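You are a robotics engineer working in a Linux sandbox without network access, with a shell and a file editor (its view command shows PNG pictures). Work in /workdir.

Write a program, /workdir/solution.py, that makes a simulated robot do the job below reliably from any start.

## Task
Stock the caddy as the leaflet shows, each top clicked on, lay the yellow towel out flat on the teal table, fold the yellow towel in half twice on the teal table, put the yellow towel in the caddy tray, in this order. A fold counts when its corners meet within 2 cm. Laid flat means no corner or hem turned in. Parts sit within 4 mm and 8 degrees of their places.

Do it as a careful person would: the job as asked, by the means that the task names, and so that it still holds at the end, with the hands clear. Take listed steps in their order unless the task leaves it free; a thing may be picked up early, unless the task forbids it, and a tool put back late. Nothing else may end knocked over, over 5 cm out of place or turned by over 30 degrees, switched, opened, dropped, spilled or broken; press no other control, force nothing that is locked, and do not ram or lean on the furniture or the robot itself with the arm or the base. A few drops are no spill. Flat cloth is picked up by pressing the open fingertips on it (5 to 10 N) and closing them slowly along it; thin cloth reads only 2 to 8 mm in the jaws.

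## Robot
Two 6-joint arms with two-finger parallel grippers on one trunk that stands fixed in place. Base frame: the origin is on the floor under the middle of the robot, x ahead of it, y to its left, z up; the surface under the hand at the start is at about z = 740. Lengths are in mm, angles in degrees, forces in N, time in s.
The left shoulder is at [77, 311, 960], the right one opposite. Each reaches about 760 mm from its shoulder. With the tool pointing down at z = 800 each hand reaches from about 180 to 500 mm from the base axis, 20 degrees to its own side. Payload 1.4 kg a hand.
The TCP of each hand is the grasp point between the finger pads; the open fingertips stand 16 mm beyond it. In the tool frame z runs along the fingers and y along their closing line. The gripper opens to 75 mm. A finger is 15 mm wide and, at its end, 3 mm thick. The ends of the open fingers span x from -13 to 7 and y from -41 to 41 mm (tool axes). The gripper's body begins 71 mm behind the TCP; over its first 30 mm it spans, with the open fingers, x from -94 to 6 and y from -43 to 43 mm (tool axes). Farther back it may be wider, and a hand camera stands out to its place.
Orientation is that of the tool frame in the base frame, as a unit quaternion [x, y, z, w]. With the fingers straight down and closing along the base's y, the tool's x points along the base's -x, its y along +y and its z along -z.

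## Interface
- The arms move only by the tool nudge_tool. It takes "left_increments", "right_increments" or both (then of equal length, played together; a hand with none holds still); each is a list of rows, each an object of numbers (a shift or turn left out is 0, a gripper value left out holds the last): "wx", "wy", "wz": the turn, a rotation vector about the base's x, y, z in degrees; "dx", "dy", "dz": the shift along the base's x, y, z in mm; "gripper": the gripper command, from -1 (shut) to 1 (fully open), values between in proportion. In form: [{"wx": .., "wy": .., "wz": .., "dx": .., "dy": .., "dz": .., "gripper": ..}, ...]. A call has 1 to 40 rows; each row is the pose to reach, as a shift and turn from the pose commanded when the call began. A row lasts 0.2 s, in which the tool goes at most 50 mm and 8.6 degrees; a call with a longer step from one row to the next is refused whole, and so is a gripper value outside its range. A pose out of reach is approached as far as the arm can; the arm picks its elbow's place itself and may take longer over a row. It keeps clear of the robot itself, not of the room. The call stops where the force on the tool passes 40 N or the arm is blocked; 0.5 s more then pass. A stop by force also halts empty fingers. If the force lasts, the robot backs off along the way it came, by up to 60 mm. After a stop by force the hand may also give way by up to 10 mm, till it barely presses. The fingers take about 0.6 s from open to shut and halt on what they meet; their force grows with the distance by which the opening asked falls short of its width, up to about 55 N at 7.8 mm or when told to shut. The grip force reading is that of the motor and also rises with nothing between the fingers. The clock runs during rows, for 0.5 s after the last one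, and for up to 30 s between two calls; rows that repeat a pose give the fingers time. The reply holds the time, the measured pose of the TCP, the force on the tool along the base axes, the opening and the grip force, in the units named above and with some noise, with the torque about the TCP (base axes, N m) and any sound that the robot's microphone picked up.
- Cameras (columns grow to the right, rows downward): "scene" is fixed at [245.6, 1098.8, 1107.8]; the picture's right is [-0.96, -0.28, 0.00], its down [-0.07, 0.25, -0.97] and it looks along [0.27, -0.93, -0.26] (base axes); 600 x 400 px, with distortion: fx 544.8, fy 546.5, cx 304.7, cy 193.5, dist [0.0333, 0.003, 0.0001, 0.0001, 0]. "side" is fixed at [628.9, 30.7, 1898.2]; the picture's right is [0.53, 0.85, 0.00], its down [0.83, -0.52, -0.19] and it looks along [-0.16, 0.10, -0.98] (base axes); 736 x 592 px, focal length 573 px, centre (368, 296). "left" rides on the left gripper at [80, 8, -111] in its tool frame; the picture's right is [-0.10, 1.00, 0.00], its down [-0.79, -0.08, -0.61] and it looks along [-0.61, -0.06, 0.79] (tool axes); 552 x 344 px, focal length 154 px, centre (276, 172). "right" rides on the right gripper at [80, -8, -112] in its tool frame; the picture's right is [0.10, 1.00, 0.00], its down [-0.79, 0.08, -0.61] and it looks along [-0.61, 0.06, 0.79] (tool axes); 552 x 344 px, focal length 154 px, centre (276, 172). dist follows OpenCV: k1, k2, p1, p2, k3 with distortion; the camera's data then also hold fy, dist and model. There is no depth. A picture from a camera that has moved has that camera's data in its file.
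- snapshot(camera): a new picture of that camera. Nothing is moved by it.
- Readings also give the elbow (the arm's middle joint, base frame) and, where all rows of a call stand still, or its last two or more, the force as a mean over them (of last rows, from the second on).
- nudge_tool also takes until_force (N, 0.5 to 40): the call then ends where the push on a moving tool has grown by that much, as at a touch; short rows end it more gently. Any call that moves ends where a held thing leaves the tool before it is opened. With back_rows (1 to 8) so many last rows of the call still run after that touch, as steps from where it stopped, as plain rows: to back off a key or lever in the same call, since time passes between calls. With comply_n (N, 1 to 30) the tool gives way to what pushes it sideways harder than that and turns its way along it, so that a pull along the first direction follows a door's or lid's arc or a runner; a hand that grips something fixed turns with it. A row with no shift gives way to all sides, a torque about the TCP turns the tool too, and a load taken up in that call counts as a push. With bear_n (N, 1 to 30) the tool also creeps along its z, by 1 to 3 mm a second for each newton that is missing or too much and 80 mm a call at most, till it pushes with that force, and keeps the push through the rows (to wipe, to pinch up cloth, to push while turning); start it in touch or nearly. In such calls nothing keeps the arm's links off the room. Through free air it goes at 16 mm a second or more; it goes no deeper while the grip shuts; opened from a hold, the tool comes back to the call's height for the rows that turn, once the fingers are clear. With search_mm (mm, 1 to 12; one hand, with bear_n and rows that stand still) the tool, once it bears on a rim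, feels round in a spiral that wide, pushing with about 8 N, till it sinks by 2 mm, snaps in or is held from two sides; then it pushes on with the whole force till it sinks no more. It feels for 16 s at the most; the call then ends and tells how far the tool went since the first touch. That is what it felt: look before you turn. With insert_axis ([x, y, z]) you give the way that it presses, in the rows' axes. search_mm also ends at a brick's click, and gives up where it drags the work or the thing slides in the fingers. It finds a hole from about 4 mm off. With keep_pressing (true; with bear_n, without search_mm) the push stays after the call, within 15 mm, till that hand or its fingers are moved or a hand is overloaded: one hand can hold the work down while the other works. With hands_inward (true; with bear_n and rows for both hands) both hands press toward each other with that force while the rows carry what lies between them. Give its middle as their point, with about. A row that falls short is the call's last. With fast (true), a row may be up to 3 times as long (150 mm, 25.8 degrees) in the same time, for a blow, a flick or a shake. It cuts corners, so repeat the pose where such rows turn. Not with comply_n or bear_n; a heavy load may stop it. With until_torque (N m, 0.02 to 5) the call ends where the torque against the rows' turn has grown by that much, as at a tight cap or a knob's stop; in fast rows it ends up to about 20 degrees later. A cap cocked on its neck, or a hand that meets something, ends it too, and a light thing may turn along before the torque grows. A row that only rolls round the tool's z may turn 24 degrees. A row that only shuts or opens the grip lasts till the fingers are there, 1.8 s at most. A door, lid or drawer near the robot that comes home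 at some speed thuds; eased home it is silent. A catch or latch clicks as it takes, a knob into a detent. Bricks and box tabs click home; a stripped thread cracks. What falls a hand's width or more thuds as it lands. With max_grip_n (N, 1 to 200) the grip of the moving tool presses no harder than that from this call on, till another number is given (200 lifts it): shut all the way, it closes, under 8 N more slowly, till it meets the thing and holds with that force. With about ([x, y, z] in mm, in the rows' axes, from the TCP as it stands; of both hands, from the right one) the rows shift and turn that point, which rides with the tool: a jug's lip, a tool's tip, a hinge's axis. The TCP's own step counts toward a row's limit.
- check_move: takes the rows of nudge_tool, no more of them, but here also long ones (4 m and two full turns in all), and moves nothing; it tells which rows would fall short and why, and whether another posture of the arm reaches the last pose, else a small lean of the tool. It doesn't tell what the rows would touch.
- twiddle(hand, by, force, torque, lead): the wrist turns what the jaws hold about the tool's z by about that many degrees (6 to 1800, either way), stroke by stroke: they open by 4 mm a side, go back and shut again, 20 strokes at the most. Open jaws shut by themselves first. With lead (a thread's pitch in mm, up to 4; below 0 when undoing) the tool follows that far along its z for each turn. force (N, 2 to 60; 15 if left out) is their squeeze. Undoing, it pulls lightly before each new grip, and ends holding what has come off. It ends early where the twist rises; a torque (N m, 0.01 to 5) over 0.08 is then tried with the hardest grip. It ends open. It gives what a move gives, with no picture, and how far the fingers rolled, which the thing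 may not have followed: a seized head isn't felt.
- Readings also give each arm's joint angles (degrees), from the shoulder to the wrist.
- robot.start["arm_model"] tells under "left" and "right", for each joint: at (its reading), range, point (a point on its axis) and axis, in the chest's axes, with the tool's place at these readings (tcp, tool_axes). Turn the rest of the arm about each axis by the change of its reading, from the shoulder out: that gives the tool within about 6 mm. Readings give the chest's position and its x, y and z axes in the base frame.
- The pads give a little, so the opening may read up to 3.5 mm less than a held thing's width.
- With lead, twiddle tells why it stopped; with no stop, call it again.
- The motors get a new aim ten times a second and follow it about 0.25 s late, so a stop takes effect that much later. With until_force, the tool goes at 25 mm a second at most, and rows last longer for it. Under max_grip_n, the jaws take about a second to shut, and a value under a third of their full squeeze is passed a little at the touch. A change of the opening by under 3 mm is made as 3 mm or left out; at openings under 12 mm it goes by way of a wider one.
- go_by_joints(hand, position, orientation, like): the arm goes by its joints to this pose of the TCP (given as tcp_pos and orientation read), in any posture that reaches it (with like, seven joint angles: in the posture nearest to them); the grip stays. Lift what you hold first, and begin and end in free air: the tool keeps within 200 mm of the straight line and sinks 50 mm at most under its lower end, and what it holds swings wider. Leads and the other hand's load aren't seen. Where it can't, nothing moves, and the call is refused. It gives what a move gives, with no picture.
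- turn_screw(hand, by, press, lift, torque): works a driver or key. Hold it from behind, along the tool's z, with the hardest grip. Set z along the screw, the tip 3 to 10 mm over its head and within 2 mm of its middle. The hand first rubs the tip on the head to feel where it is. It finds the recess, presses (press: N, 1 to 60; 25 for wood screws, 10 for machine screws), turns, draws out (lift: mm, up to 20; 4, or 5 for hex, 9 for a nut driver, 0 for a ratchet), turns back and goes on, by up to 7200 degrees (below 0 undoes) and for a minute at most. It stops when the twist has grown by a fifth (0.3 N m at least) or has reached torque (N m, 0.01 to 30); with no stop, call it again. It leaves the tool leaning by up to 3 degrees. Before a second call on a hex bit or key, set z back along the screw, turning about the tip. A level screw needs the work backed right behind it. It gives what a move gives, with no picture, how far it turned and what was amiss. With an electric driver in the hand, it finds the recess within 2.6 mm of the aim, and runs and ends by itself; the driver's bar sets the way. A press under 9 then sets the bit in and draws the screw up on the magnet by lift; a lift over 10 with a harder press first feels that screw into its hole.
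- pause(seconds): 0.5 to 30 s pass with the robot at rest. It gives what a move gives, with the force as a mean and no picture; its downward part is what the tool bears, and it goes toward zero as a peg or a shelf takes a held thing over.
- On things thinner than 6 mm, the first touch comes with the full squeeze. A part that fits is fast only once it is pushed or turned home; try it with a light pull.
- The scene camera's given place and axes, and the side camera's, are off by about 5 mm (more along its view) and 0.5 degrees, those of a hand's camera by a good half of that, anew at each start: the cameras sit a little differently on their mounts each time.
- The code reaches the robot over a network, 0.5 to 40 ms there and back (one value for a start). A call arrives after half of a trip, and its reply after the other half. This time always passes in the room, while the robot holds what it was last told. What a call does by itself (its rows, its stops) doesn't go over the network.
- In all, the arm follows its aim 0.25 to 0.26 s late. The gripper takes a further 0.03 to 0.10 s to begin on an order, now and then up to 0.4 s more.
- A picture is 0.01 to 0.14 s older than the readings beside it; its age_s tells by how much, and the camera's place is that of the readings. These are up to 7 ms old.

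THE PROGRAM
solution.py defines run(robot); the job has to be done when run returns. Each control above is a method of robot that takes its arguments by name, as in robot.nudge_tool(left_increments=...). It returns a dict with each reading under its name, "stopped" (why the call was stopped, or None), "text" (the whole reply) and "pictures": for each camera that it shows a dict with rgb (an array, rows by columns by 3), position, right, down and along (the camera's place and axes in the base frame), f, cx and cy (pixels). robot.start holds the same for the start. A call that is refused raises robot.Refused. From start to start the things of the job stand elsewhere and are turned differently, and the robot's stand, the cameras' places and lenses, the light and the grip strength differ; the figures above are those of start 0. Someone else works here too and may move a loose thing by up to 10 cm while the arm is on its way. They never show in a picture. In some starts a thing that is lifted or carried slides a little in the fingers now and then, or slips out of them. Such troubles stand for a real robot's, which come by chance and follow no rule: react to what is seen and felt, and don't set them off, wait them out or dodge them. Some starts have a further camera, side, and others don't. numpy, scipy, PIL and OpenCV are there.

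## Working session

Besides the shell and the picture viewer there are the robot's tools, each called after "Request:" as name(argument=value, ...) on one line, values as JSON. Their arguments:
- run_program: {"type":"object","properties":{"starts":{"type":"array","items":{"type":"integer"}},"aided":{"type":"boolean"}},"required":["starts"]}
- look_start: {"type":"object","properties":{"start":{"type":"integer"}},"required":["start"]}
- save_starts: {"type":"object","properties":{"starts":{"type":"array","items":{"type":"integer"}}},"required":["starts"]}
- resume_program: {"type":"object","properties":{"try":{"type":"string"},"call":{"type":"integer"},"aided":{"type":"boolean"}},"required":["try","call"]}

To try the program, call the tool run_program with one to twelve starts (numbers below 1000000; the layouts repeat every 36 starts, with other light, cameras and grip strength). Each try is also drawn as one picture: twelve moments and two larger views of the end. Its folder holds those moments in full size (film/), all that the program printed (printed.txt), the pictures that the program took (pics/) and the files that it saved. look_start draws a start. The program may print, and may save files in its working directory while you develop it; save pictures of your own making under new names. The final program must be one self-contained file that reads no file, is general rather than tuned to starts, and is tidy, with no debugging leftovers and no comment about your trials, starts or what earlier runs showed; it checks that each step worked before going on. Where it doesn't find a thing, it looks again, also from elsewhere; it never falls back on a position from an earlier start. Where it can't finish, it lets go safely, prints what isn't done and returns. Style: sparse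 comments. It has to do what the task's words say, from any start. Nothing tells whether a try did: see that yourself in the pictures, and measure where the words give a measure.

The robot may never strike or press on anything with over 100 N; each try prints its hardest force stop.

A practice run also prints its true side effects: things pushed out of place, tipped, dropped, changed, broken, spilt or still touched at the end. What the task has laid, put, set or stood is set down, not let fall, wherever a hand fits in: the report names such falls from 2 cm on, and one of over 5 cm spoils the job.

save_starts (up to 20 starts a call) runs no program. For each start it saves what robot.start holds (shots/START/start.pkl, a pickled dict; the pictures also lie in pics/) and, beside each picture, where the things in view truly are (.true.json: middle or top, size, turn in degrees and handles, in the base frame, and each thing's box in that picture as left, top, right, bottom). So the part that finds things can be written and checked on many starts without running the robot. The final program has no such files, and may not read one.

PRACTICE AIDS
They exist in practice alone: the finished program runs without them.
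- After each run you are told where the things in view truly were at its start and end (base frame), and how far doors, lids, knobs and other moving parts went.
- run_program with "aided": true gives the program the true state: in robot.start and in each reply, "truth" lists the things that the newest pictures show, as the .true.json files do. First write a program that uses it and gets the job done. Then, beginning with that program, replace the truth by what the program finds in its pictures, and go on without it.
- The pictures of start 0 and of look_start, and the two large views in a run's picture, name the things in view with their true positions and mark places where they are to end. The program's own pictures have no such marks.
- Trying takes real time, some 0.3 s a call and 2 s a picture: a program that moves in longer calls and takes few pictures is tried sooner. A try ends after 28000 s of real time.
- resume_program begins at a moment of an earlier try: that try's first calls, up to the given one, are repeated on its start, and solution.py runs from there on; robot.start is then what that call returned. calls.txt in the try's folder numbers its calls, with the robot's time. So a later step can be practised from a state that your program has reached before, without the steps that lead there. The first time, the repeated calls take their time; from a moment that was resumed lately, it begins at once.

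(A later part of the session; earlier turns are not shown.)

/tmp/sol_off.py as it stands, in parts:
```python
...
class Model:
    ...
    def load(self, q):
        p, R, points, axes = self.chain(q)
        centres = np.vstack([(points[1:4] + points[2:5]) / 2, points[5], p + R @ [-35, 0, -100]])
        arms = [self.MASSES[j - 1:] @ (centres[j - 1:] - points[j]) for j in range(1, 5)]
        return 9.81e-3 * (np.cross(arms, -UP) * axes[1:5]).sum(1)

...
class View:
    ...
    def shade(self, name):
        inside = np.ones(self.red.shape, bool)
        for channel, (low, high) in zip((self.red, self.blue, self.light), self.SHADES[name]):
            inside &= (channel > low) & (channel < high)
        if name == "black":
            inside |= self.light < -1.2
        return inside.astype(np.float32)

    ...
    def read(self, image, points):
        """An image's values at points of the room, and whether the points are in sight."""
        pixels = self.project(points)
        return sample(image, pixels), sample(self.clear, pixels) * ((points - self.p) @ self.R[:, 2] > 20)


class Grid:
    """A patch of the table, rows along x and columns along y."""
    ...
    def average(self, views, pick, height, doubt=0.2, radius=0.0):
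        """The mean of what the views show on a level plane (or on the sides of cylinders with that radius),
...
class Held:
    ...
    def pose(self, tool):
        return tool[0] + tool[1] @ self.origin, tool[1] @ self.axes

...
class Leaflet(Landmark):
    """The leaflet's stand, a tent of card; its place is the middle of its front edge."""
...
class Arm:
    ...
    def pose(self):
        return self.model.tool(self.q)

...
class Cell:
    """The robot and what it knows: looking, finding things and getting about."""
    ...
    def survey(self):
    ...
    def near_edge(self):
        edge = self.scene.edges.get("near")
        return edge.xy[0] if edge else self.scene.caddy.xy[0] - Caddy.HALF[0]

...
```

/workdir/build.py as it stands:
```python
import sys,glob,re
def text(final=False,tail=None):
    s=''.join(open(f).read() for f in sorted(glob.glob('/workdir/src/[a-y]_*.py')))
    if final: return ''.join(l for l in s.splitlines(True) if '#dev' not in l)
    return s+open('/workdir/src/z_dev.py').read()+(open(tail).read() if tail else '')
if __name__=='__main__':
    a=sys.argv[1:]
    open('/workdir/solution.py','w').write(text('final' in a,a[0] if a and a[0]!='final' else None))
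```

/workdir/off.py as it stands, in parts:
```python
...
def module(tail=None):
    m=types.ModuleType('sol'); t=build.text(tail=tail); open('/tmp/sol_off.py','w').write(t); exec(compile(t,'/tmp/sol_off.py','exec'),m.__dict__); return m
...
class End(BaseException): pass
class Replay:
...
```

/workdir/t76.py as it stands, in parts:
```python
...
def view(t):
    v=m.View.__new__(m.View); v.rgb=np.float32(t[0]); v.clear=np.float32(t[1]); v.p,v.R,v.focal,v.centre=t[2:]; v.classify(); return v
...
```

View /workdir/runs/040_start352/film.png

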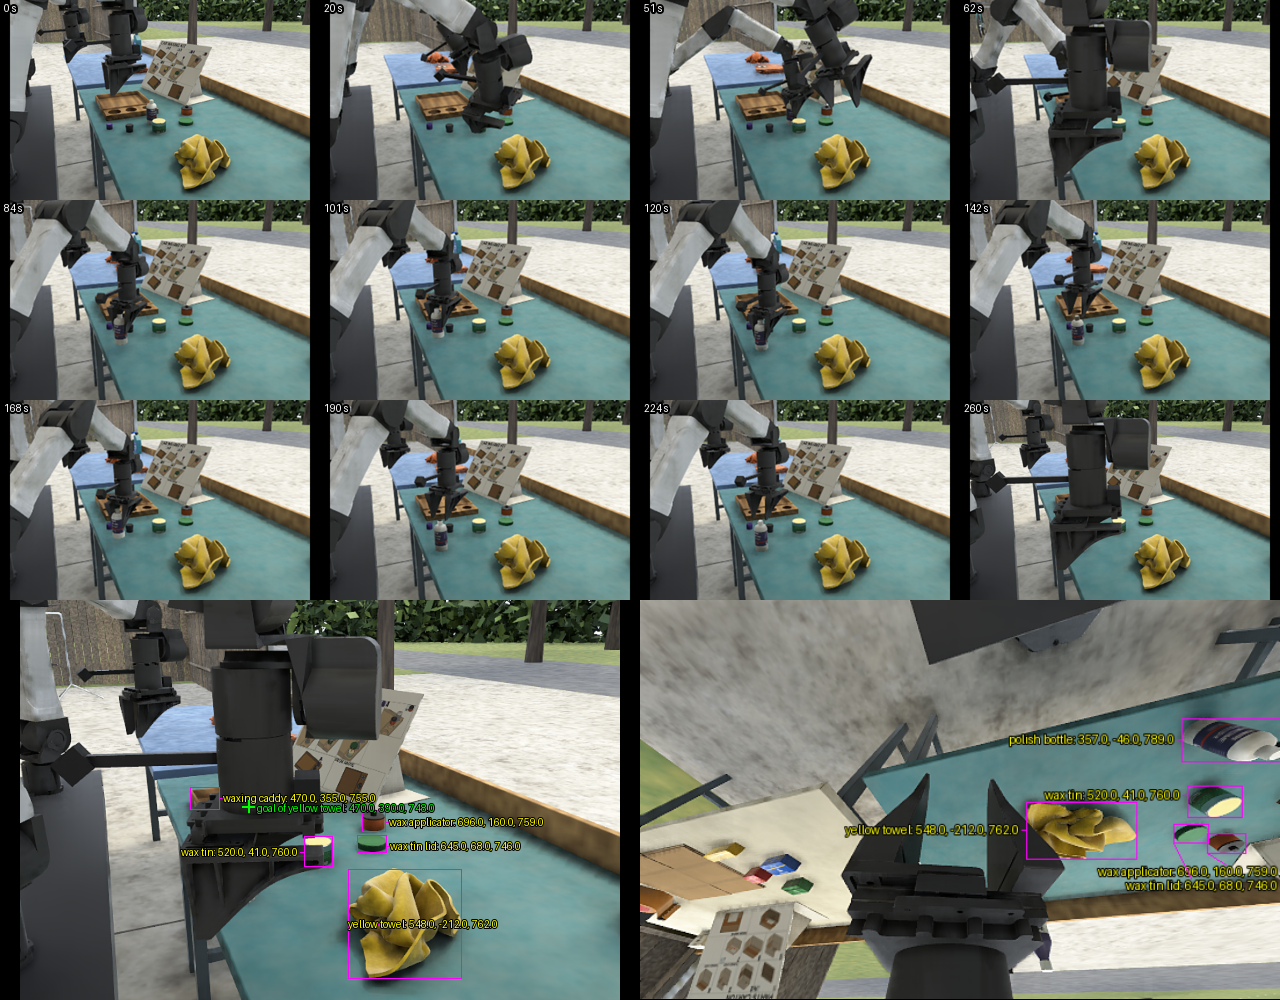

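```bash
cd /workdir && grep -n "class Leaflet" -A62 src/d_parts.py; cat off.py; grep -l -i leaflet t*.py; grep -h "survey caddy" runs/0[1-4]*/notes.txt | sed 's/.*survey caddy//' | cut -c1-75 | head -150
```

```text
258:class Leaflet(Landmark):
259-    """The leaflet's stand, a tent of card; its place is the middle of its front edge."""
260-
261-    WIDTH, DEPTH, HEIGHT = 420.0, 193.0, 265.0
262-
263-    def gap(self, points):
264-        x, y, z = np.moveaxis(self.local(points), -1, 0)
265-        across, rise = unit(np.array([self.HEIGHT, self.DEPTH / 2]))
266-        return np.maximum((np.abs(x - self.DEPTH / 2) - self.DEPTH / 2) * across + z * rise, np.abs(y) - self.WIDTH / 2)
267-
268-    @classmethod
269-    def search(cls, views):
270-        grid = Grid((300, -400), (950, 900), 5)
271-        white, teal = (grid.average(views, lambda view: view.shade(name), 0, 0.05)[0] for name in ("white", "teal"))
272-        patch, found = grid.patch(280), []
273-        for yaw in range(-40, 41, 2):
274-            x, beyond = patch @ heading(yaw), np.abs(patch @ heading(yaw + 90)) - cls.WIDTH / 2
275-            score = (mean_under(white - teal, (x > 0) & (x < 30) & (beyond < 0))
276-                     + mean_under(teal - white, (x < 0) & (x > -25) & (beyond < 0))
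277-                     + 0.3 * mean_under(teal - white, (x > 0) & (x < 60) & (beyond > 0) & (beyond < 25)))
278-            found.append((*grid.best(score), yaw))
279-        xy, score, yaw = max(found, key=lambda item: item[1])
280-        return cls(xy, np.radians(yaw)) if score > 0.6 else None
import os; os.environ['OMP_NUM_THREADS']='1'; os.environ['OPENBLAS_NUM_THREADS']='1'
import build,types,pickle,sys,numpy as np,cv2
def module(tail=None):
    m=types.ModuleType('sol'); t=build.text(tail=tail); open('/tmp/sol_off.py','w').write(t); exec(compile(t,'/tmp/sol_off.py','exec'),m.__dict__); return m
def calls(run):
    out=[]
    with open(f'/workdir/runs/{run}/calls.pkl','rb') as f:
        while True:
            try: out.append(pickle.load(f))
            except Exception: break
    return out
def decode(r):
    r=dict(r); r['pictures']={k:dict(p,rgb=cv2.imdecode(p['rgb'],1)) for k,p in r.get('pictures',{}).items()}; return r
class End(BaseException): pass
class Replay:
    class Refused(Exception): pass
    def __init__(s,run,m,stop=None):
        s.c=calls(run); s.m=m; s.start=decode(s.c[0][2]); s.i=0; s.stop=stop or len(s.c); m.DEV['n']=0; s.see(s.start)
    def see(s,r):
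        if 'truth' in r: s.m.DEV['truth']={t['name']:t for t in r['truth']}
        s.m.DEV['time']=r.get('time',s.m.DEV['time'])
    def __getattr__(s,name):
        def call(**a):
            s.i+=1; s.m.DEV['n']=s.i
            if s.i>=min(s.stop+1,len(s.c)): raise End('end')
            n,aa,r=s.c[s.i]
            if n!=name or aa.get('camera')!=a.get('camera'): raise End(f'diverged at {s.i}: {n} vs {name}')
            if 'refused' in r: raise s.Refused(r['refused'])
            s.see(r); return decode(r)
        return call
t15.py
t29.py
t44.py
t54.py
t66.py
 [359.7 355.   -0. ] off [-10.3   0.    0. ] leaflet [630.  460.    0.1] {'
 [363.4 305.7  -0. ] off [-6.6  0.7  0. ] leaflet [570. 425.   0.] {'bottle
 [409.5 409.6  -0. ] off [-10.5   4.6   0. ] leaflet [610.  495.    0.1] {'
 [409.4 308.7  -0. ] off [-10.6   3.7   0. ] leaflet [665.  410.   -0.2] {'
 [428.2 305.1  -0. ] off [8.2 0.1 0. ] leaflet [620.  390.   -0.1] {'bottle
 [406.  255.9  -0. ] off [-14.    0.9   0. ] leaflet [675.  305.    0.2] {'
 [371.6 351.5  -0. ] off [ 1.6 -3.5  0. ] leaflet [555. 505.   0.] {'bottle
 [466.8 305.8   0. ] off [-3.2  0.8  0. ] leaflet [650.  395.    0.1] {'bot
 [367.1 355.   -0. ] off [-2.9 -0.   0. ] leaflet [525. 510.   0.] {'bottle
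 [368.9 356.9  -0. ] off [-1.1  1.9  0. ] leaflet [665.  365.    0.1] {'bot
 [422.  304.7   0. ] off [ 2.  -0.3  0. ] leaflet [670.  425.    0.2] {'bot
 [359.9 256.3  -0. ] off [-10.1   1.3   0. ] leaflet [595.  375.    0.2] {'
 [319.7 306.7   0. ] off [-0.3  1.7  0. ] leaflet [500. 455.  -0.] {'bottle
 [305.9 304.3   0. ] off [-14.1  -0.7   0. ] leaflet [570.  435.   -0.1] {'
 [417.5 353.9   0. ] off [-2.5 -1.1  0. ] leaflet [685. 375.   0.] {'bottle
 [319.6 307.    0. ] off [-0.4  2.   0. ] leaflet [500. 455.  -0.] {'bottle
 [367.7 206.5  -0. ] off [-2.3  1.5  0. ] leaflet [575.  300.    0.1] {'bot
 [314.9 154.1  -0. ] off [-5.1 -0.9  0. ] leaflet [520. 265.   0.] {'bottle
 [321.1 407.2   0. ] off [1.1 2.2 0. ] leaflet [515.  510.   -0.2] {'bottle
 [422.7 152.7  -0. ] off [ 2.7 -2.3  0. ] leaflet [695.  220.    0.2] {'bot
 [467.6 357.5   0. ] off [-2.4  2.5  0. ] leaflet [655.  365.    0.1] {'bot
 [467.  305.4  -0. ] off [-3.   0.4  0. ] leaflet [650.  395.    0.1] {'bot
 [416.4 305.5  -0. ] off [-3.6  0.5  0. ] leaflet [630.  460.   -0.1] {'bot
 [319.5 306.6  -0. ] off [-0.5  1.6  0. ] leaflet [500. 455.  -0.] {'bottle
 [367.6 206.7  -0. ] off [-2.4  1.7  0. ] leaflet [575.  300.    0.1] {'bot
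 [314.3 154.3   0. ] off [-5.7 -0.7  0. ] leaflet [520. 265.   0.] {'bottle
 [410.1 409.9  -0. ] off [-9.9  4.9  0. ] leaflet [610.  495.    0.1] {'bot
 [365.  155.8  -0. ] off [-5.   0.8  0. ] leaflet [585.  245.    0.3] {'bot
 [422.5 152.7  -0. ] off [ 2.5 -2.3  0. ] leaflet [695.  225.    0.1] {'bot
 [467.6 357.7   0. ] off [-2.4  2.7  0. ] leaflet [655.  365.    0.1] {'bot
 [316.7 355.9   0. ] off [-3.3  0.9  0. ] leaflet [535. 375.   0.] {'bottle
 [466.9 305.3  -0. ] off [-3.1  0.3  0. ] leaflet [650.  395.    0.1] {'bot
 [366.7 354.9  -0. ] off [-3.3 -0.1  0. ] leaflet [525. 510.   0.] {'bottle
 [377.9 253.4  -0. ] off [ 7.9 -1.6  0. ] leaflet [655.  370.   -0.1] {'bot
 [416.1 305.8  -0. ] off [-3.9  0.8  0. ] leaflet [630.  460.   -0.1] {'bot
 [319.5 306.7  -0. ] off [-0.5  1.7  0. ] leaflet [500. 455.  -0.] {'bottle
 [367.2 206.9  -0. ] off [-2.8  1.9  0. ] leaflet [575.  300.    0.1] {'bot
 [314.7 154.   -0. ] off [-5.3 -1.   0. ] leaflet [520. 265.   0.] {'bottle
 [410.3 409.9   0. ] off [-9.7  4.9  0. ] leaflet [610.  500.    0.1] {'bot
 [365.1 155.9  -0. ] off [-4.9  0.9  0. ] leaflet [585.  245.    0.3] {'bot
 [422.9 153.   -0. ] off [ 2.9 -2.   0. ] leaflet [695.  220.    0.2] {'bot
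 [467.5 357.3   0. ] off [-2.5  2.3  0. ] leaflet [650.  375.    0.1] {'bot
 [316.8 356.    0. ] off [-3.2  1.   0. ] leaflet [535. 375.   0.] {'bottle
 [466.9 305.4   0. ] off [-3.1  0.4  0. ] leaflet [650.  395.    0.1] {'bot
 [366.9 354.9  -0. ] off [-3.1 -0.1  0. ] leaflet [525. 510.   0.] {'bottle
 [377.6 253.4  -0. ] off [ 7.6 -1.6  0. ] leaflet [655.  375.   -0.1] {'bot
 [359.4 354.9  -0. ] off [-10.6  -0.1   0. ] leaflet [625.  465.    0.1] {'
 [363.3 305.7  -0. ] off [-6.7  0.7  0. ] leaflet [570. 425.   0.] {'bottle
 [317.1 198.4  -0. ] off [-2.9 -6.6  0. ] leaflet [505.  320.    0.1] {'bot
 [417.6 303.   -0. ] off [-2.4 -2.   0. ] leaflet [655.  395.    0.3] {'bot
 [319.3 254.    0. ] off [-0.7 -1.   0. ] leaflet [505.  340.   -0.1] {'bot
 [368.7 204.5  -0. ] off [-1.3 -0.5  0. ] leaflet [650.  235.   -0.2] {'bot
 [321.  407.5   0. ] off [1.  2.5 0. ] leaflet [515.  510.   -0.2] {'bottle
 [480.2 354.2   0. ] off [10.2 -0.8  0. ] leaflet [700.  455.    0.2] {'bot
 [418.2 206.5   0. ] off [-1.8  1.5  0. ] leaflet [700. 215.   0.] {'bottle
 [368.8 356.8   0. ] off [-1.2  1.8  0. ] leaflet [665.  365.    0.1] {'bot
 [421.8 304.5  -0. ] off [ 1.8 -0.5  0. ] leaflet [670.  425.    0.2] {'bot
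 [359.7 256.3  -0. ] off [-10.3   1.3   0. ] leaflet [595.  375.    0.2] {'
 [364.8 155.9   0. ] off [-5.2  0.9  0. ] leaflet [580.  255.    0.3] {'bot
 [466.8 305.7   0. ] off [-3.2  0.7  0. ] leaflet [655.  395.    0.1] {'bot
 [362.8 305.5  -0. ] off [-7.2  0.5  0. ] leaflet [570. 425.   0.] {'bottle
 [317.2 198.5  -0. ] off [-2.8 -6.5  0. ] leaflet [510.  320.    0.1] {'bot
 [314.  154.6   0. ] off [-6.  -0.4  0. ] leaflet [520. 265.  -0.] {'bottle
 [320. 254.  -0.] off [ 0. -1.  0.] leaflet [505.  340.   -0.1] {'bottle': 
 [369.4 204.6  -0. ] off [-0.6 -0.4  0. ] leaflet [650.  235.   -0.2] {'bot
 [320.8 407.4   0. ] off [0.8 2.4 0. ] leaflet [510.  500.   -0.2] {'bottle
 [422.8 152.8  -0. ] off [ 2.8 -2.2  0. ] leaflet [695.  220.    0.2] {'bot
 [468.2 357.2  -0. ] off [-1.8  2.2  0. ] leaflet [655.  370.    0.1] {'bot
 [480.5 353.6   0. ] off [10.5 -1.4  0. ] leaflet [700.  455.    0.2] {'bot
 [418.8 206.2   0. ] off [-1.2  1.2  0. ] leaflet [695. 220.   0.] {'bottle
 [480.4 354.2   0. ] off [10.4 -0.8  0. ] leaflet [700.  450.    0.2] {'bot
 [418.7 206.4   0. ] off [-1.3  1.4  0. ] leaflet [700. 200.   0.] {'bottle
 [319.7 306.4  -0. ] off [-0.3  1.4  0. ] leaflet [500.  455.   -0.1] {'bot
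 [366.  155.6   0. ] off [-4.   0.6  0. ] leaflet [585.  250.    0.3] {'bot
 [466.6 305.1  -0. ] off [-3.4  0.1  0. ] leaflet [650.  395.    0.1] {'bot
 [367.  355.3  -0. ] off [-3.   0.3  0. ] leaflet [520.  515.   -0.1] {'bot
 [369. 357.  -0.] off [-1.  2.  0.] leaflet [665.  365.    0.1] {'tin': arr
 [422.  304.9   0. ] off [ 2.  -0.1  0. ] leaflet [670.  415.    0.2] {'bot
 [317.3 198.6  -0. ] off [-2.7 -6.4  0. ] leaflet [505.  325.    0.1] {'bot
 [314.4 154.2  -0. ] off [-5.6 -0.8  0. ] leaflet [520. 265.  -0.] {'bottle
 [422.6 152.5  -0. ] off [ 2.6 -2.5  0. ] leaflet [695.  215.    0.2] {'bot
 [467.5 357.5   0. ] off [-2.5  2.5  0. ] leaflet [655.  370.    0.1] {'bot
 [466.4 305.5  -0. ] off [-3.6  0.5  0. ] leaflet [650.  395.    0.1] {'bot
 [422.1 304.5  -0. ] off [ 2.1 -0.5  0. ] leaflet [670.  425.    0.2] {'bot
 [367.4 207.   -0. ] off [-2.6  2.   0. ] leaflet [575.  300.    0.1] {'bot
 [314.5 154.3   0. ] off [-5.5 -0.7  0. ] leaflet [520. 265.   0.] {'bottle
 [425.3 305.8   0. ] off [5.3 0.8 0. ] leaflet [650.  460.   -0.1] {'bottle
 [422.9 152.9  -0. ] off [ 2.9 -2.1  0. ] leaflet [695.  220.    0.2] {'bot
 [315.6 307.1   0. ] off [-4.4  2.1  0. ] leaflet [615. 370.   0.] {'bottle
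 [319.3 306.8   0. ] off [-0.7  1.8  0. ] leaflet [500. 455.  -0.] {'bottle
 [365.3 155.9   0. ] off [-4.7  0.9  0. ] leaflet [585.  245.    0.3] {'bot
 [366.6 355.   -0. ] off [-3.4  0.   0. ] leaflet [525. 510.   0.] {'bottle
 [378.1 253.3   0. ] off [ 8.1 -1.7  0. ] leaflet [655.  370.   -0.1] {'bot
 [359.5 256.   -0. ] off [-10.5   1.    0. ] leaflet [595.  375.    0.2] {'
 [365.3 156.2   0. ] off [-4.7  1.2  0. ] leaflet [585.  245.    0.3] {'bot
 [466.5 305.6  -0. ] off [-3.5  0.6  0. ] leaflet [650.  395.    0.1] {'bot
 [368.7 356.9  -0. ] off [-1.3  1.9  0. ] leaflet [665.  360.    0.1] {'bot
 [368.  206.6  -0. ] off [-2.   1.6  0. ] leaflet [575.  300.    0.1] {'bot
 [317.2 199.1  -0. ] off [-2.8 -5.9  0. ] leaflet [505.  325.    0.1] {'bot
 [314.  154.1  -0. ] off [-6.  -0.9  0. ] leaflet [520. 260.   0.] {'bottle
 [410.2 409.9  -0. ] off [-9.8  4.9  0. ] leaflet [615.  495.    0.1] {'bot
 [321.4 407.   -0. ] off [1.4 2.  0. ] leaflet [515.  500.   -0.2] {'bottle
 [423.1 152.8  -0. ] off [ 3.1 -2.2  0. ] leaflet [695.  225.    0.2] {'bot
 [467.7 357.4   0. ] off [-2.3  2.4  0. ] leaflet [655.  370.    0.1] {'bot
 [305.8 304.4   0. ] off [-14.2  -0.6   0. ] leaflet [575.  440.   -0.1] {'
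 [419.  206.3   0. ] off [-1.   1.3  0. ] leaflet [700. 200.   0.] {'bottle
 [416.1 305.9   0. ] off [-3.9  0.9  0. ] leaflet [630.  455.   -0.1] {'bot
 [319.9 306.6   0. ] off [-0.1  1.6  0. ] leaflet [500. 455.  -0.] {'bottle
 [317.2 355.9  -0. ] off [-2.8  0.9  0. ] leaflet [535. 375.   0.] {'bottle
 [366.4 355.4  -0. ] off [-3.6  0.4  0. ] leaflet [520.  515.   -0.1] {'bot
 [377.4 253.6  -0. ] off [ 7.4 -1.4  0. ] leaflet [655.  370.   -0.1] {'bot
 [422.3 304.8   0. ] off [ 2.3 -0.2  0. ] leaflet [670.  425.    0.2] {'bot
 [360.1 256.3  -0. ] off [-9.9  1.3  0. ] leaflet [595.  380.    0.2] {'bot
 [359.5 354.4  -0. ] off [-10.5  -0.6   0. ] leaflet [630.  455.    0.1] {'
 [363.3 305.7  -0. ] off [-6.7  0.7  0. ] leaflet [575. 425.   0.] {'bottle
 [418.  303.8  -0. ] off [-2.  -1.2  0. ] leaflet [660.  395.    0.3] {'bot
 [369.5 204.6  -0. ] off [-0.5 -0.4  0. ] leaflet [650.  235.   -0.2] {'bot
 [480.1 354.1  -0. ] off [10.1 -0.9  0. ] leaflet [700.  450.    0.2] {'bot
 [466.6 305.5  -0. ] off [-3.4  0.5  0. ] leaflet [650.  395.    0.1] {'bot
 [319.2 254.2   0. ] off [-0.8 -0.8  0. ] leaflet [505.  340.   -0.1] {'bot
 [426.2 305.4   0. ] off [6.2 0.4 0. ] leaflet [650.  460.   -0.1] {'bottle
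 [423.2 153.1  -0. ] off [ 3.2 -1.9  0. ] leaflet [695.  220.    0.2] {'bot
 [315.7 306.9   0. ] off [-4.3  1.9  0. ] leaflet [615. 370.   0.] {'bottle
 [372.9 307.5  -0. ] off [2.9 2.5 0. ] leaflet [605. 310.   0.] {'bottle': 
 [467.6 357.2   0. ] off [-2.4  2.2  0. ] leaflet [655.  370.    0.1] {'bot
 [312.9 255.6   0. ] off [-7.1  0.6  0. ] leaflet [495.  365.    0.1] {'bot
 [405.7 255.9  -0. ] off [-14.3   0.9   0. ] leaflet [675.  305.    0.2] {'
 [418.6 206.1   0. ] off [-1.4  1.1  0. ] leaflet [700. 205.   0.] {'bottle
 [371.4 351.5  -0. ] off [ 1.4 -3.5  0. ] leaflet [555. 505.   0.] {'bottle
 [418.1 354.   -0. ] off [-1.9 -1.   0. ] leaflet [685. 380.   0.] {'bottle
 [365.8 156.2   0. ] off [-4.2  1.2  0. ] leaflet [585.  250.    0.3] {'bot
 [466.9 304.9  -0. ] off [-3.1 -0.1  0. ] leaflet [655.  390.    0.1] {'bot
 [366.5 206.5  -0. ] off [-3.5  1.5  0. ] leaflet [575.  300.    0.1] {'bot
 [316.8 199.2  -0. ] off [-3.2 -5.8  0. ] leaflet [505.  325.    0.1] {'bot
 [315.2 153.6  -0. ] off [-4.8 -1.4  0. ] leaflet [520. 265.   0.] {'bottle
 [319.8 254.4   0. ] off [-0.2 -0.6  0. ] leaflet [505.  340.   -0.1] {'bot
 [409.9 409.8  -0. ] off [-10.1   4.8   0. ] leaflet [615.  495.    0.1] {'
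 [320.9 407.   -0. ] off [0.9 2.  0. ] leaflet [515.  500.   -0.2] {'bottle
 [422.9 153.   -0. ] off [ 2.9 -2.   0. ] leaflet [695.  220.    0.1] {'bot
 [467.4 357.4   0. ] off [-2.6  2.4  0. ] leaflet [655.  370.    0.1] {'bot
 [480.6 353.8   0. ] off [10.6 -1.2  0. ] leaflet [700.  450.    0.2] {'bot
 [417.6 206.    0. ] off [-2.4  1.   0. ] leaflet [695. 190.   0.] {'bottle
 [364.7 156.4   0. ] off [-5.3  1.4  0. ] leaflet [580.  255.    0.3] {'bot
 [467.3 305.   -0. ] off [-2.7 -0.   0. ] leaflet [650.  395.    0.1] {'bot
 [367.  206.7   0. ] off [-3.   1.7  0. ] leaflet [575.  300.    0.1] {'bot
 [317.3 198.6  -0. ] off [-2.7 -6.4  0. ] leaflet [510.  315.    0.1] {'bot
 [313.9 154.7   0. ] off [-6.1 -0.3  0. ] leaflet [520. 265.   0.] {'bottle
 [320.2 253.7  -0. ] off [ 0.2 -1.3  0. ] leaflet [505.  340.   -0.1] {'bot
 [410.3 409.9  -0. ] off [-9.7  4.9  0. ] leaflet [615.  495.    0.1] {'bot
 [320.6 407.4   0. ] off [0.6 2.4 0. ] leaflet [510.  500.   -0.2] {'bottle
```

```bash
cd /workdir && cat src/b_view.py | sed -n 1,242p; cat t66.py | head -40
```

```text
def finger(side, opening):
    """The corners of a finger in the tool frame."""
    corners = [(5, 0, 17), (-8, 0, 17), (5, 3, 17), (-8, 3, 17), (5, 8, -11), (-22, 0, -4), (-40, 0, -24),
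               (5, 25, -52), (5, 25, -69), (5, 0, -69), (-60, 0, -69), (5, 5, -85)]
    return (np.array(corners, float) + [0, opening / 2, 0]) * [1, side, 1]


HAND = np.array([(x, y, z) for x, z in ((5, -57), (5, -90), (-20, -125), (-90, -125), (-90, -71))
                 for y in (-45, 45)], float)


def sample(image, pixels):
    flat = np.asarray(pixels, np.float32).reshape(-1, 2) - 0.5
    padded = np.r_[flat, np.zeros((-len(flat) % 1024 + 1024, 2), np.float32)].reshape(-1, 1024, 2)
    values = cv2.remap(image, padded, None, cv2.INTER_LINEAR, borderMode=cv2.BORDER_CONSTANT)
    return values.reshape((-1,) + image.shape[2:])[:len(flat)].reshape(pixels.shape[:-1] + image.shape[2:])


def blur(image, sigma):
    return cv2.GaussianBlur(np.asarray(image, np.float32), (0, 0), sigma)


def disc(radius):
    size = 2 * int(round(radius)) + 1
    return cv2.getStructuringElement(cv2.MORPH_ELLIPSE, (size, size))


def mean_under(image, kernel):
    return cv2.filter2D(np.float32(image), -1, np.float32(kernel / kernel.sum()), borderType=cv2.BORDER_CONSTANT)


def paint(mask, pixels, value, grow=0):
    hull = cv2.convexHull(np.clip(pixels, -2000, 2000).round().astype(np.int32))
    cv2.fillConvexPoly(mask, hull, value)
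    if grow:
        cv2.polylines(mask, [hull], True, value, 2 * grow)


def find_edges(image, at, normals, span, weights=None):
    """The strongest colour step across each point (toward the given colour, if any), and its size."""
    steps = np.arange(-span - 1.5, span + 1.6, 0.5)
    profile = sample(image, at[:, None] + steps[:, None] * normals[:, None])
    jump, steps = profile[:, 4:] - profile[:, :-4], steps[2:-2]
    size = norm(jump, axis=2) / np.sqrt(3) if weights is None else jump @ weights
    best = np.argmax(size * np.exp(-0.25 * (steps / span) ** 2), axis=1)
    inner, rows = np.clip(best, 1, len(steps) - 2), np.arange(len(at))
    before, peak, after = (size[rows, inner + k] for k in (-1, 0, 1))
    offset = steps[inner] + 0.25 * np.clip((before - after) / np.minimum(before - 2 * peak + after, -1e-6), -2, 2)
    return at + offset[:, None] * normals, np.where(best == inner, peak, 0)


class Trunk:
    """The slab that carries the robot's shoulders."""

    FRONT, TOP, SIDE = 152.0, 885.0, 400.0

    @classmethod
    def gap(cls, points):
        return np.maximum(points[..., 0] - cls.FRONT, points[..., 2] - cls.TOP)

    @classmethod
    def hides(cls, eye, rays):
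        x, y = (eye[k] + rays[..., k] * (cls.TOP - eye[2]) / np.minimum(rays[..., 2], -1e-3) for k in (0, 1))
        return (eye[2] > cls.TOP) & (x < cls.FRONT + 3) & (x > -200) & (np.abs(y) < cls.SIDE)


class View:
    """A picture of a hand camera, with its pose and the edges that were matched in it."""

    TEAL = np.array([-0.31, -0.02])
    # Ranges of red, blue and lightness.
    SHADES = {"teal": ((-9, -0.16), (-0.15, 0.2), (-1.2, 9)), "wood": ((0.15, 0.6), (-0.7, -0.2), (-9, 9)),
              "yellow": ((-0.1, 0.45), (-9, -0.65), (-9, 9)), "cream": ((-0.14, 0.18), (-0.65, -0.22), (0.15, 9)),
              "white": ((-0.12, 0.15), (-0.2, 0.1), (-0.05, 9)), "grey": ((-0.12, 0.2), (-0.15, 0.1), (-9, -0.05)),
              "green": ((-9, -0.1), (-9, -0.16), (-9, 9)), "purple": ((0.05, 9), (0.3, 9), (-9, 9)),
              "black": ((-0.15, 0.2), (-0.2, 0.15), (-9, 0.3)), "navy": ((-0.15, 0.35), (0.15, 0.9), (-9, 0)),
              "orange": ((0.55, 9), (-9, -0.2), (-9, 9))}

    def __init__(self, model, q, opening, picture):
        self.model, self.q, self.opening = model, q, opening
        self.focal, self.centre = picture["f"], np.array([picture["cx"], picture["cy"]])
        self.rgb = picture["rgb"].astype(np.float32)
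        self.play, self.marks = np.zeros(6), []
        self.place()
        self.mask_hand()
        self.classify()

    def place(self):
        p, R, self.slope = self.model.camera(self.q)
        self.p, self.R = p + self.play[:3], turn(self.play[3:]) @ R
        joints = self.slope[:, :6] * self.model.PLAY
        self.slack = joints @ joints.T + np.diag([0.3] * 3 + [5e-4] * 3) ** 2

    def forget(self):
        self.rgb = self.clear = self.red = self.blue = self.light = self.teal = self.wood = None

    def pixels(self, seen):
        return self.centre + self.focal * seen[..., :2] / np.maximum(seen[..., 2:], 1)

    def project(self, points):
        return self.pixels((points - self.p) @ self.R)

    def project_tool(self, points):
        shift, axes = self.model.eye()
        return self.pixels((points - shift) @ axes)

    def rays(self, pixels):
        return (pixels - self.centre) / self.focal @ self.R[:, :2].T + self.R[:, 2]

    def tool(self):
        shift, axes = self.model.eye()
        R = self.R @ axes.T
        return self.p - R @ shift, R

    def gradient(self, points, normals):
        """How far each point's image moves along its normal per mm that the point moves."""
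        seen = (points - self.p) @ self.R
        across = np.c_[normals, -(normals * seen[:, :2]).sum(1) / seen[:, 2]]
        return self.focal / seen[:, 2:] * across @ self.R.T

    def mask_hand(self):
        mask = np.zeros(self.rgb.shape[:2], np.uint8)
        mask[3:-3, 3:-3] = 1
        for corners in (finger(-1, self.opening), finger(1, self.opening), HAND):
            paint(mask, self.project_tool(corners), 0, 10 if self.model.fingers is None else 2)
        rays = self.rays(np.dstack(np.meshgrid(np.arange(mask.shape[1]), np.arange(mask.shape[0]))))
        self.clear = (mask * ~Trunk.hides(self.p, rays)).astype(np.float32)

    def without(self, clouds):
        """The same view, blind where these convex things are."""
        view = copy.copy(self)
        view.clear = self.clear.copy()
        for cloud in clouds:
            if ((cloud - self.p) @ self.R[:, 2]).min() > 10:
                paint(view.clear, self.project(cloud), 0, 1)
        return view

    def classify(self):
        """Colours as log ratios to green, with the cast taken out by the table's own colour."""
        logs = np.log(blur(self.rgb, 0.7) + 4)
        red, blue, light = logs[..., 0] - logs[..., 1], logs[..., 2] - logs[..., 1], logs[..., 1]
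        table = (red < -0.15) & (np.abs(blue) < 0.2) & (light > 3.8) & (self.clear > 0)
        cast, level = np.zeros(2), np.log(110)
        if table.sum() > 2000:
            cast, level = [np.median(red[table]), np.median(blue[table])] - self.TEAL, np.percentile(light[table], 70)
        self.red, self.blue, self.light = red - np.float32(cast[0]), blue - np.float32(cast[1]), light - np.float32(level)
        self.teal, self.wood = self.shade("teal"), self.shade("wood")

    def shade(self, name):
        inside = np.ones(self.red.shape, bool)
        for channel, (low, high) in zip((self.red, self.blue, self.light), self.SHADES[name]):
            inside &= (channel > low) & (channel < high)
        if name == "black":
            inside |= self.light < -1.2
        return inside.astype(np.float32)

    def cloth(self):
        return np.float32((self.red > -0.12) & (self.blue < -0.3) & (self.red < -0.08 - 0.4 * self.blue))

    def warmth(self):
        """From 0 on the table to 1 on the towel, and in proportion on the edge between them."""
        return np.clip(0.5 + 2.5 * (np.exp(self.red) - np.exp(self.blue) - 0.1), 0, 1)

    def sees(self, points):
        return (sample(self.clear, self.project(points)) > 0.9) & ((points - self.p) @ self.R[:, 2] > 20)

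    def across(self, points, tangents):
        at = self.project(points)
        along = unit(self.project(points + 0.5 * tangents) - at)
        return at, np.c_[-along[:, 1], along[:, 0]]

    def read(self, image, points):
        """An image's values at points of the room, and whether the points are in sight."""
        pixels = self.project(points)
        return sample(image, pixels), sample(self.clear, pixels) * ((points - self.p) @ self.R[:, 2] > 20)


class Grid:
    """A patch of the table, rows along x and columns along y."""

    def __init__(self, low, high, step):
        self.low, self.step = np.array(low, float), step
        x, y = (np.arange(a, b, step) for a, b in zip(low, high))
        self.xy = np.stack(np.meshgrid(x, y, indexing="ij"), axis=-1).astype(np.float32)

    def points(self, height):
        return np.dstack([self.xy, np.full(self.xy.shape[:2], TABLE + height, np.float32)])

    def average(self, views, pick, height, doubt=0.2, radius=0.0):
        """The mean of what the views show on a level plane (or on the sides of cylinders with that radius),
        and how much of it they see."""
        points, total, weight = self.points(height), 0.0, 0.0
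        for view in views:
            offset = view.p - points
            normals = unit(offset * [1, 1, 0]) if radius else UP
            values, seen = view.read(pick(view), points + radius * normals)
            facing = np.clip((unit(offset - radius * normals) * normals).sum(2), 0, 1)
            seen = (seen * (300 / norm(offset, axis=2)) ** 2 * facing).astype(np.float32)
            total, weight = total + values * (seen if values.ndim == 2 else seen[..., None]), weight + seen
        share = weight + doubt + 1e-6
        return total / (share if total.ndim == 2 else share[..., None]), weight / share

    def best(self, score):
        cell = np.unravel_index(np.argmax(score), score.shape)
        return self.xy[cell].astype(float), float(score[cell])

    def patch(self, radius):
        reach = self.step * np.ceil(radius / self.step)
        return Grid((-reach, -reach), (reach + self.step / 2, reach + self.step / 2), self.step).xy

    def cells(self, xy):
        return ((np.asarray(xy) - self.low) / self.step)[..., ::-1]


def fit_fingers(views):
    """Finds the open fingers in the mean of the views: the fingertips' middle in the camera's frame."""
    view, image = views[0], np.mean([view.rgb for view in views], axis=0)
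    inner = np.array([(-8.8, 0.8, 14.5), (-22.8, 0.8, -4.5), (-40.8, 0.8, -24.5)], float)
    outer = np.array([(4.2, 3.8, 14.5), (4.2, 8.6, -11.5), (4.2, 24.3, -48.5)], float)
    points, tangents = [], []
    for side in (-1, 1):
        for edge, way in ((inner, 1), (outer, -1)):
            edge = (edge + [0, view.opening / 2, 0]) * [1, side, 1]
            for a, b in zip(edge, edge[1:]):
                points.append(line(a, b, 10, 0.1))
                tangents.append(np.tile(unit(b - a) * side * way, (10, 1)))
    shift, axes = view.model.eye()
    points, tangents = (np.vstack(points) - shift) @ axes, np.vstack(tangents) @ axes
    along = unit(view.pixels(points + tangents) - view.pixels(points))
    normals, moved = np.c_[-along[:, 1], along[:, 0]], np.zeros(3)
    for span in (14, 10, 6, 4, 3, 2, 2):
        seen = points + moved
        at = view.pixels(seen)
        found, size = find_edges(image, at, normals, span, np.array([0, 0.5, 0.5]))
        miss = ((found - at) * normals).sum(1)
        J = view.focal / seen[:, 2:] * np.c_[normals, -(normals * seen[:, :2]).sum(1) / seen[:, 2]]
        weight = (size > 5) / (1 + (miss / (0.4 * span)) ** 2)
        moved = moved + np.linalg.solve(J.T @ (J * weight[:, None]) + 0.02 * np.eye(3), J.T @ (weight * miss))
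    if np.mean((size > 5) & (np.abs(miss) < 1)) > 0.6:
        view.model.fingers = (np.zeros(3) - shift) @ axes + moved
from geo import *
import time
c=m.Cell(Fake(0)); s=c.scene; s.caddy=m.Caddy((470,355)); s.edges['near']=m.TableEdge((301,0),(-1,0),1300); st=m.Stocker(c)
for n,k in m.KINDS.items():
    best=None
    for r in range(680,760,4):
        p=m.Part(n,c.left.model.base[:2]+r*m.heading(-20))
        ok=[t for t in (43,48,51,56,60,64) if st.best_yaw(c.left,p,t,st.gape(p),[])[1] is not None]
        if ok: best=(r,ok)
    print(n,best)
st.pick=lambda arm,part,R:(print('%s%3d'%(arm.side[0],np.degrees(np.arccos(-(part.axes.T@R)[2,2]))*np.sign((part.axes.T@R)[2,0]+1e-9)*-1),end=' '),True)[1]; st.set_down=lambda a,sp,R:(print("then",end=" "),s.parts.update({sp.name:sp}),st.relay(sp)) if not sp.upright else print(",",end=" ")
for cx,cy,xy in ((420,155,(365,-50)),(370,355,(330,100)),(470,355,(560,100)),(320,305,(260,20))):
  s.caddy=m.Caddy((cx,cy)); s.edges['near']=m.TableEdge((cx-169,0),(-1,0),1300); s.leaflet=m.Leaflet((cx+200,cy+80))
  for n in ('bottle','tin'):
    print('\n',xy,n,end=': '); k=m.KINDS[n]; t=time.time()
    for y in range(0,360,30):
        p=m.Part(n,np.array(xy)-k.height/2*m.heading(y),k.radius,y,90); s.parts={n:p}
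        try: st.relay(p)
        except m.Failure: print('----',end=' ')
    print('%.1fs'%((time.time()-t)/12),end='')
```

```bash
cd /workdir && cat > t85.py <<'E'
# leaflet maps of the survey
from off import *
import glob
m=module()
out={}
for run in sys.argv[1:]:
    r=Replay(run,m); c=m.Cell(r)
    def search(views,*a,run=run,c=c):
        grid=m.Grid((300,-400),(950,900),5)
        white,teal,wood=(grid.average(views,lambda view:view.shade(name),0,0.05)[0] for name in ("white","teal","wood"))
        rgb=grid.average(views,lambda v:v.rgb,0,0.001)[0]
        out[run]=(white,teal,wood,rgb,c.scene.caddy.pose.copy(),c.near_edge()); raise End('x')
    m.Leaflet.search=search
    try: c.survey()
    except End: pass
    print(run,flush=True)
    pickle.dump(out[run],open(f'cache/leaf_{run}.pkl','wb'))
E
time python3 t85.py 040_start352 040_start328; python3 - <<'E'
import pickle,numpy as np,cv2
ims=[]
for r in ('040_start352','040_start328'):
    w,t,wo,rgb,p,ne=pickle.load(open(f'/workdir/cache/leaf_{r}.pkl','rb'))
    ims.append(np.hstack([np.clip(rgb,0,255)[...,::-1],np.dstack([w,t,wo])*255]))
cv2.imwrite('/workdir/v/leaf.png',cv2.resize(np.vstack(ims).astype(np.uint8),None,fx=2.4,fy=2.4))
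E
```

```text
040_start352
040_start328
real	0m5.660s
user	0m5.399s
sys	0m0.211s
```

View /workdir/v/leaf.png

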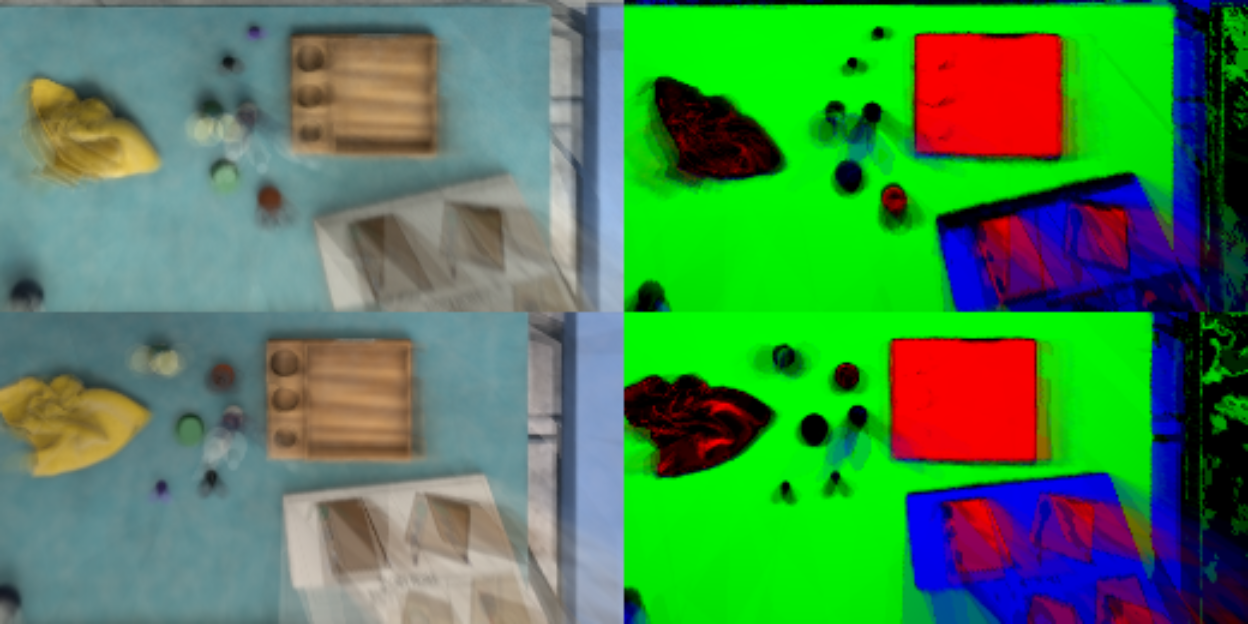

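```bash
cd /workdir && python3 - <<'E'
import re
s=open('t85.py').read()
s=s.replace('''        rgb=grid.average(views,lambda v:v.rgb,0,0.001)[0]''','''        rgb=grid.average(views,lambda v:v.teal,0,0.05)[1]''')
s=s.replace("    except End: pass\n","    except End: pass\n    except Exception as e: print(run,'ERR',e); continue\n    if run not in out: continue\n").replace("    print(run,flush=True)\n","")
open('t85.py','w').write(s)
E
rm cache/leaf_*; R=$(for d in runs/03[1-8]_* runs/040_* runs/02[5-9]_*; do grep -q "survey caddy" $d/notes.txt 2>/dev/null && basename $d; done | awk -F start '!s[$2]++'); echo $R | wc -w; time (echo $R | xargs -n 12 -P 2 python3 t85.py); ls cache/leaf_* | wc -l
```

```text
120
120
real	2m34.585s
user	4m56.579s
sys	0m7.058s
```

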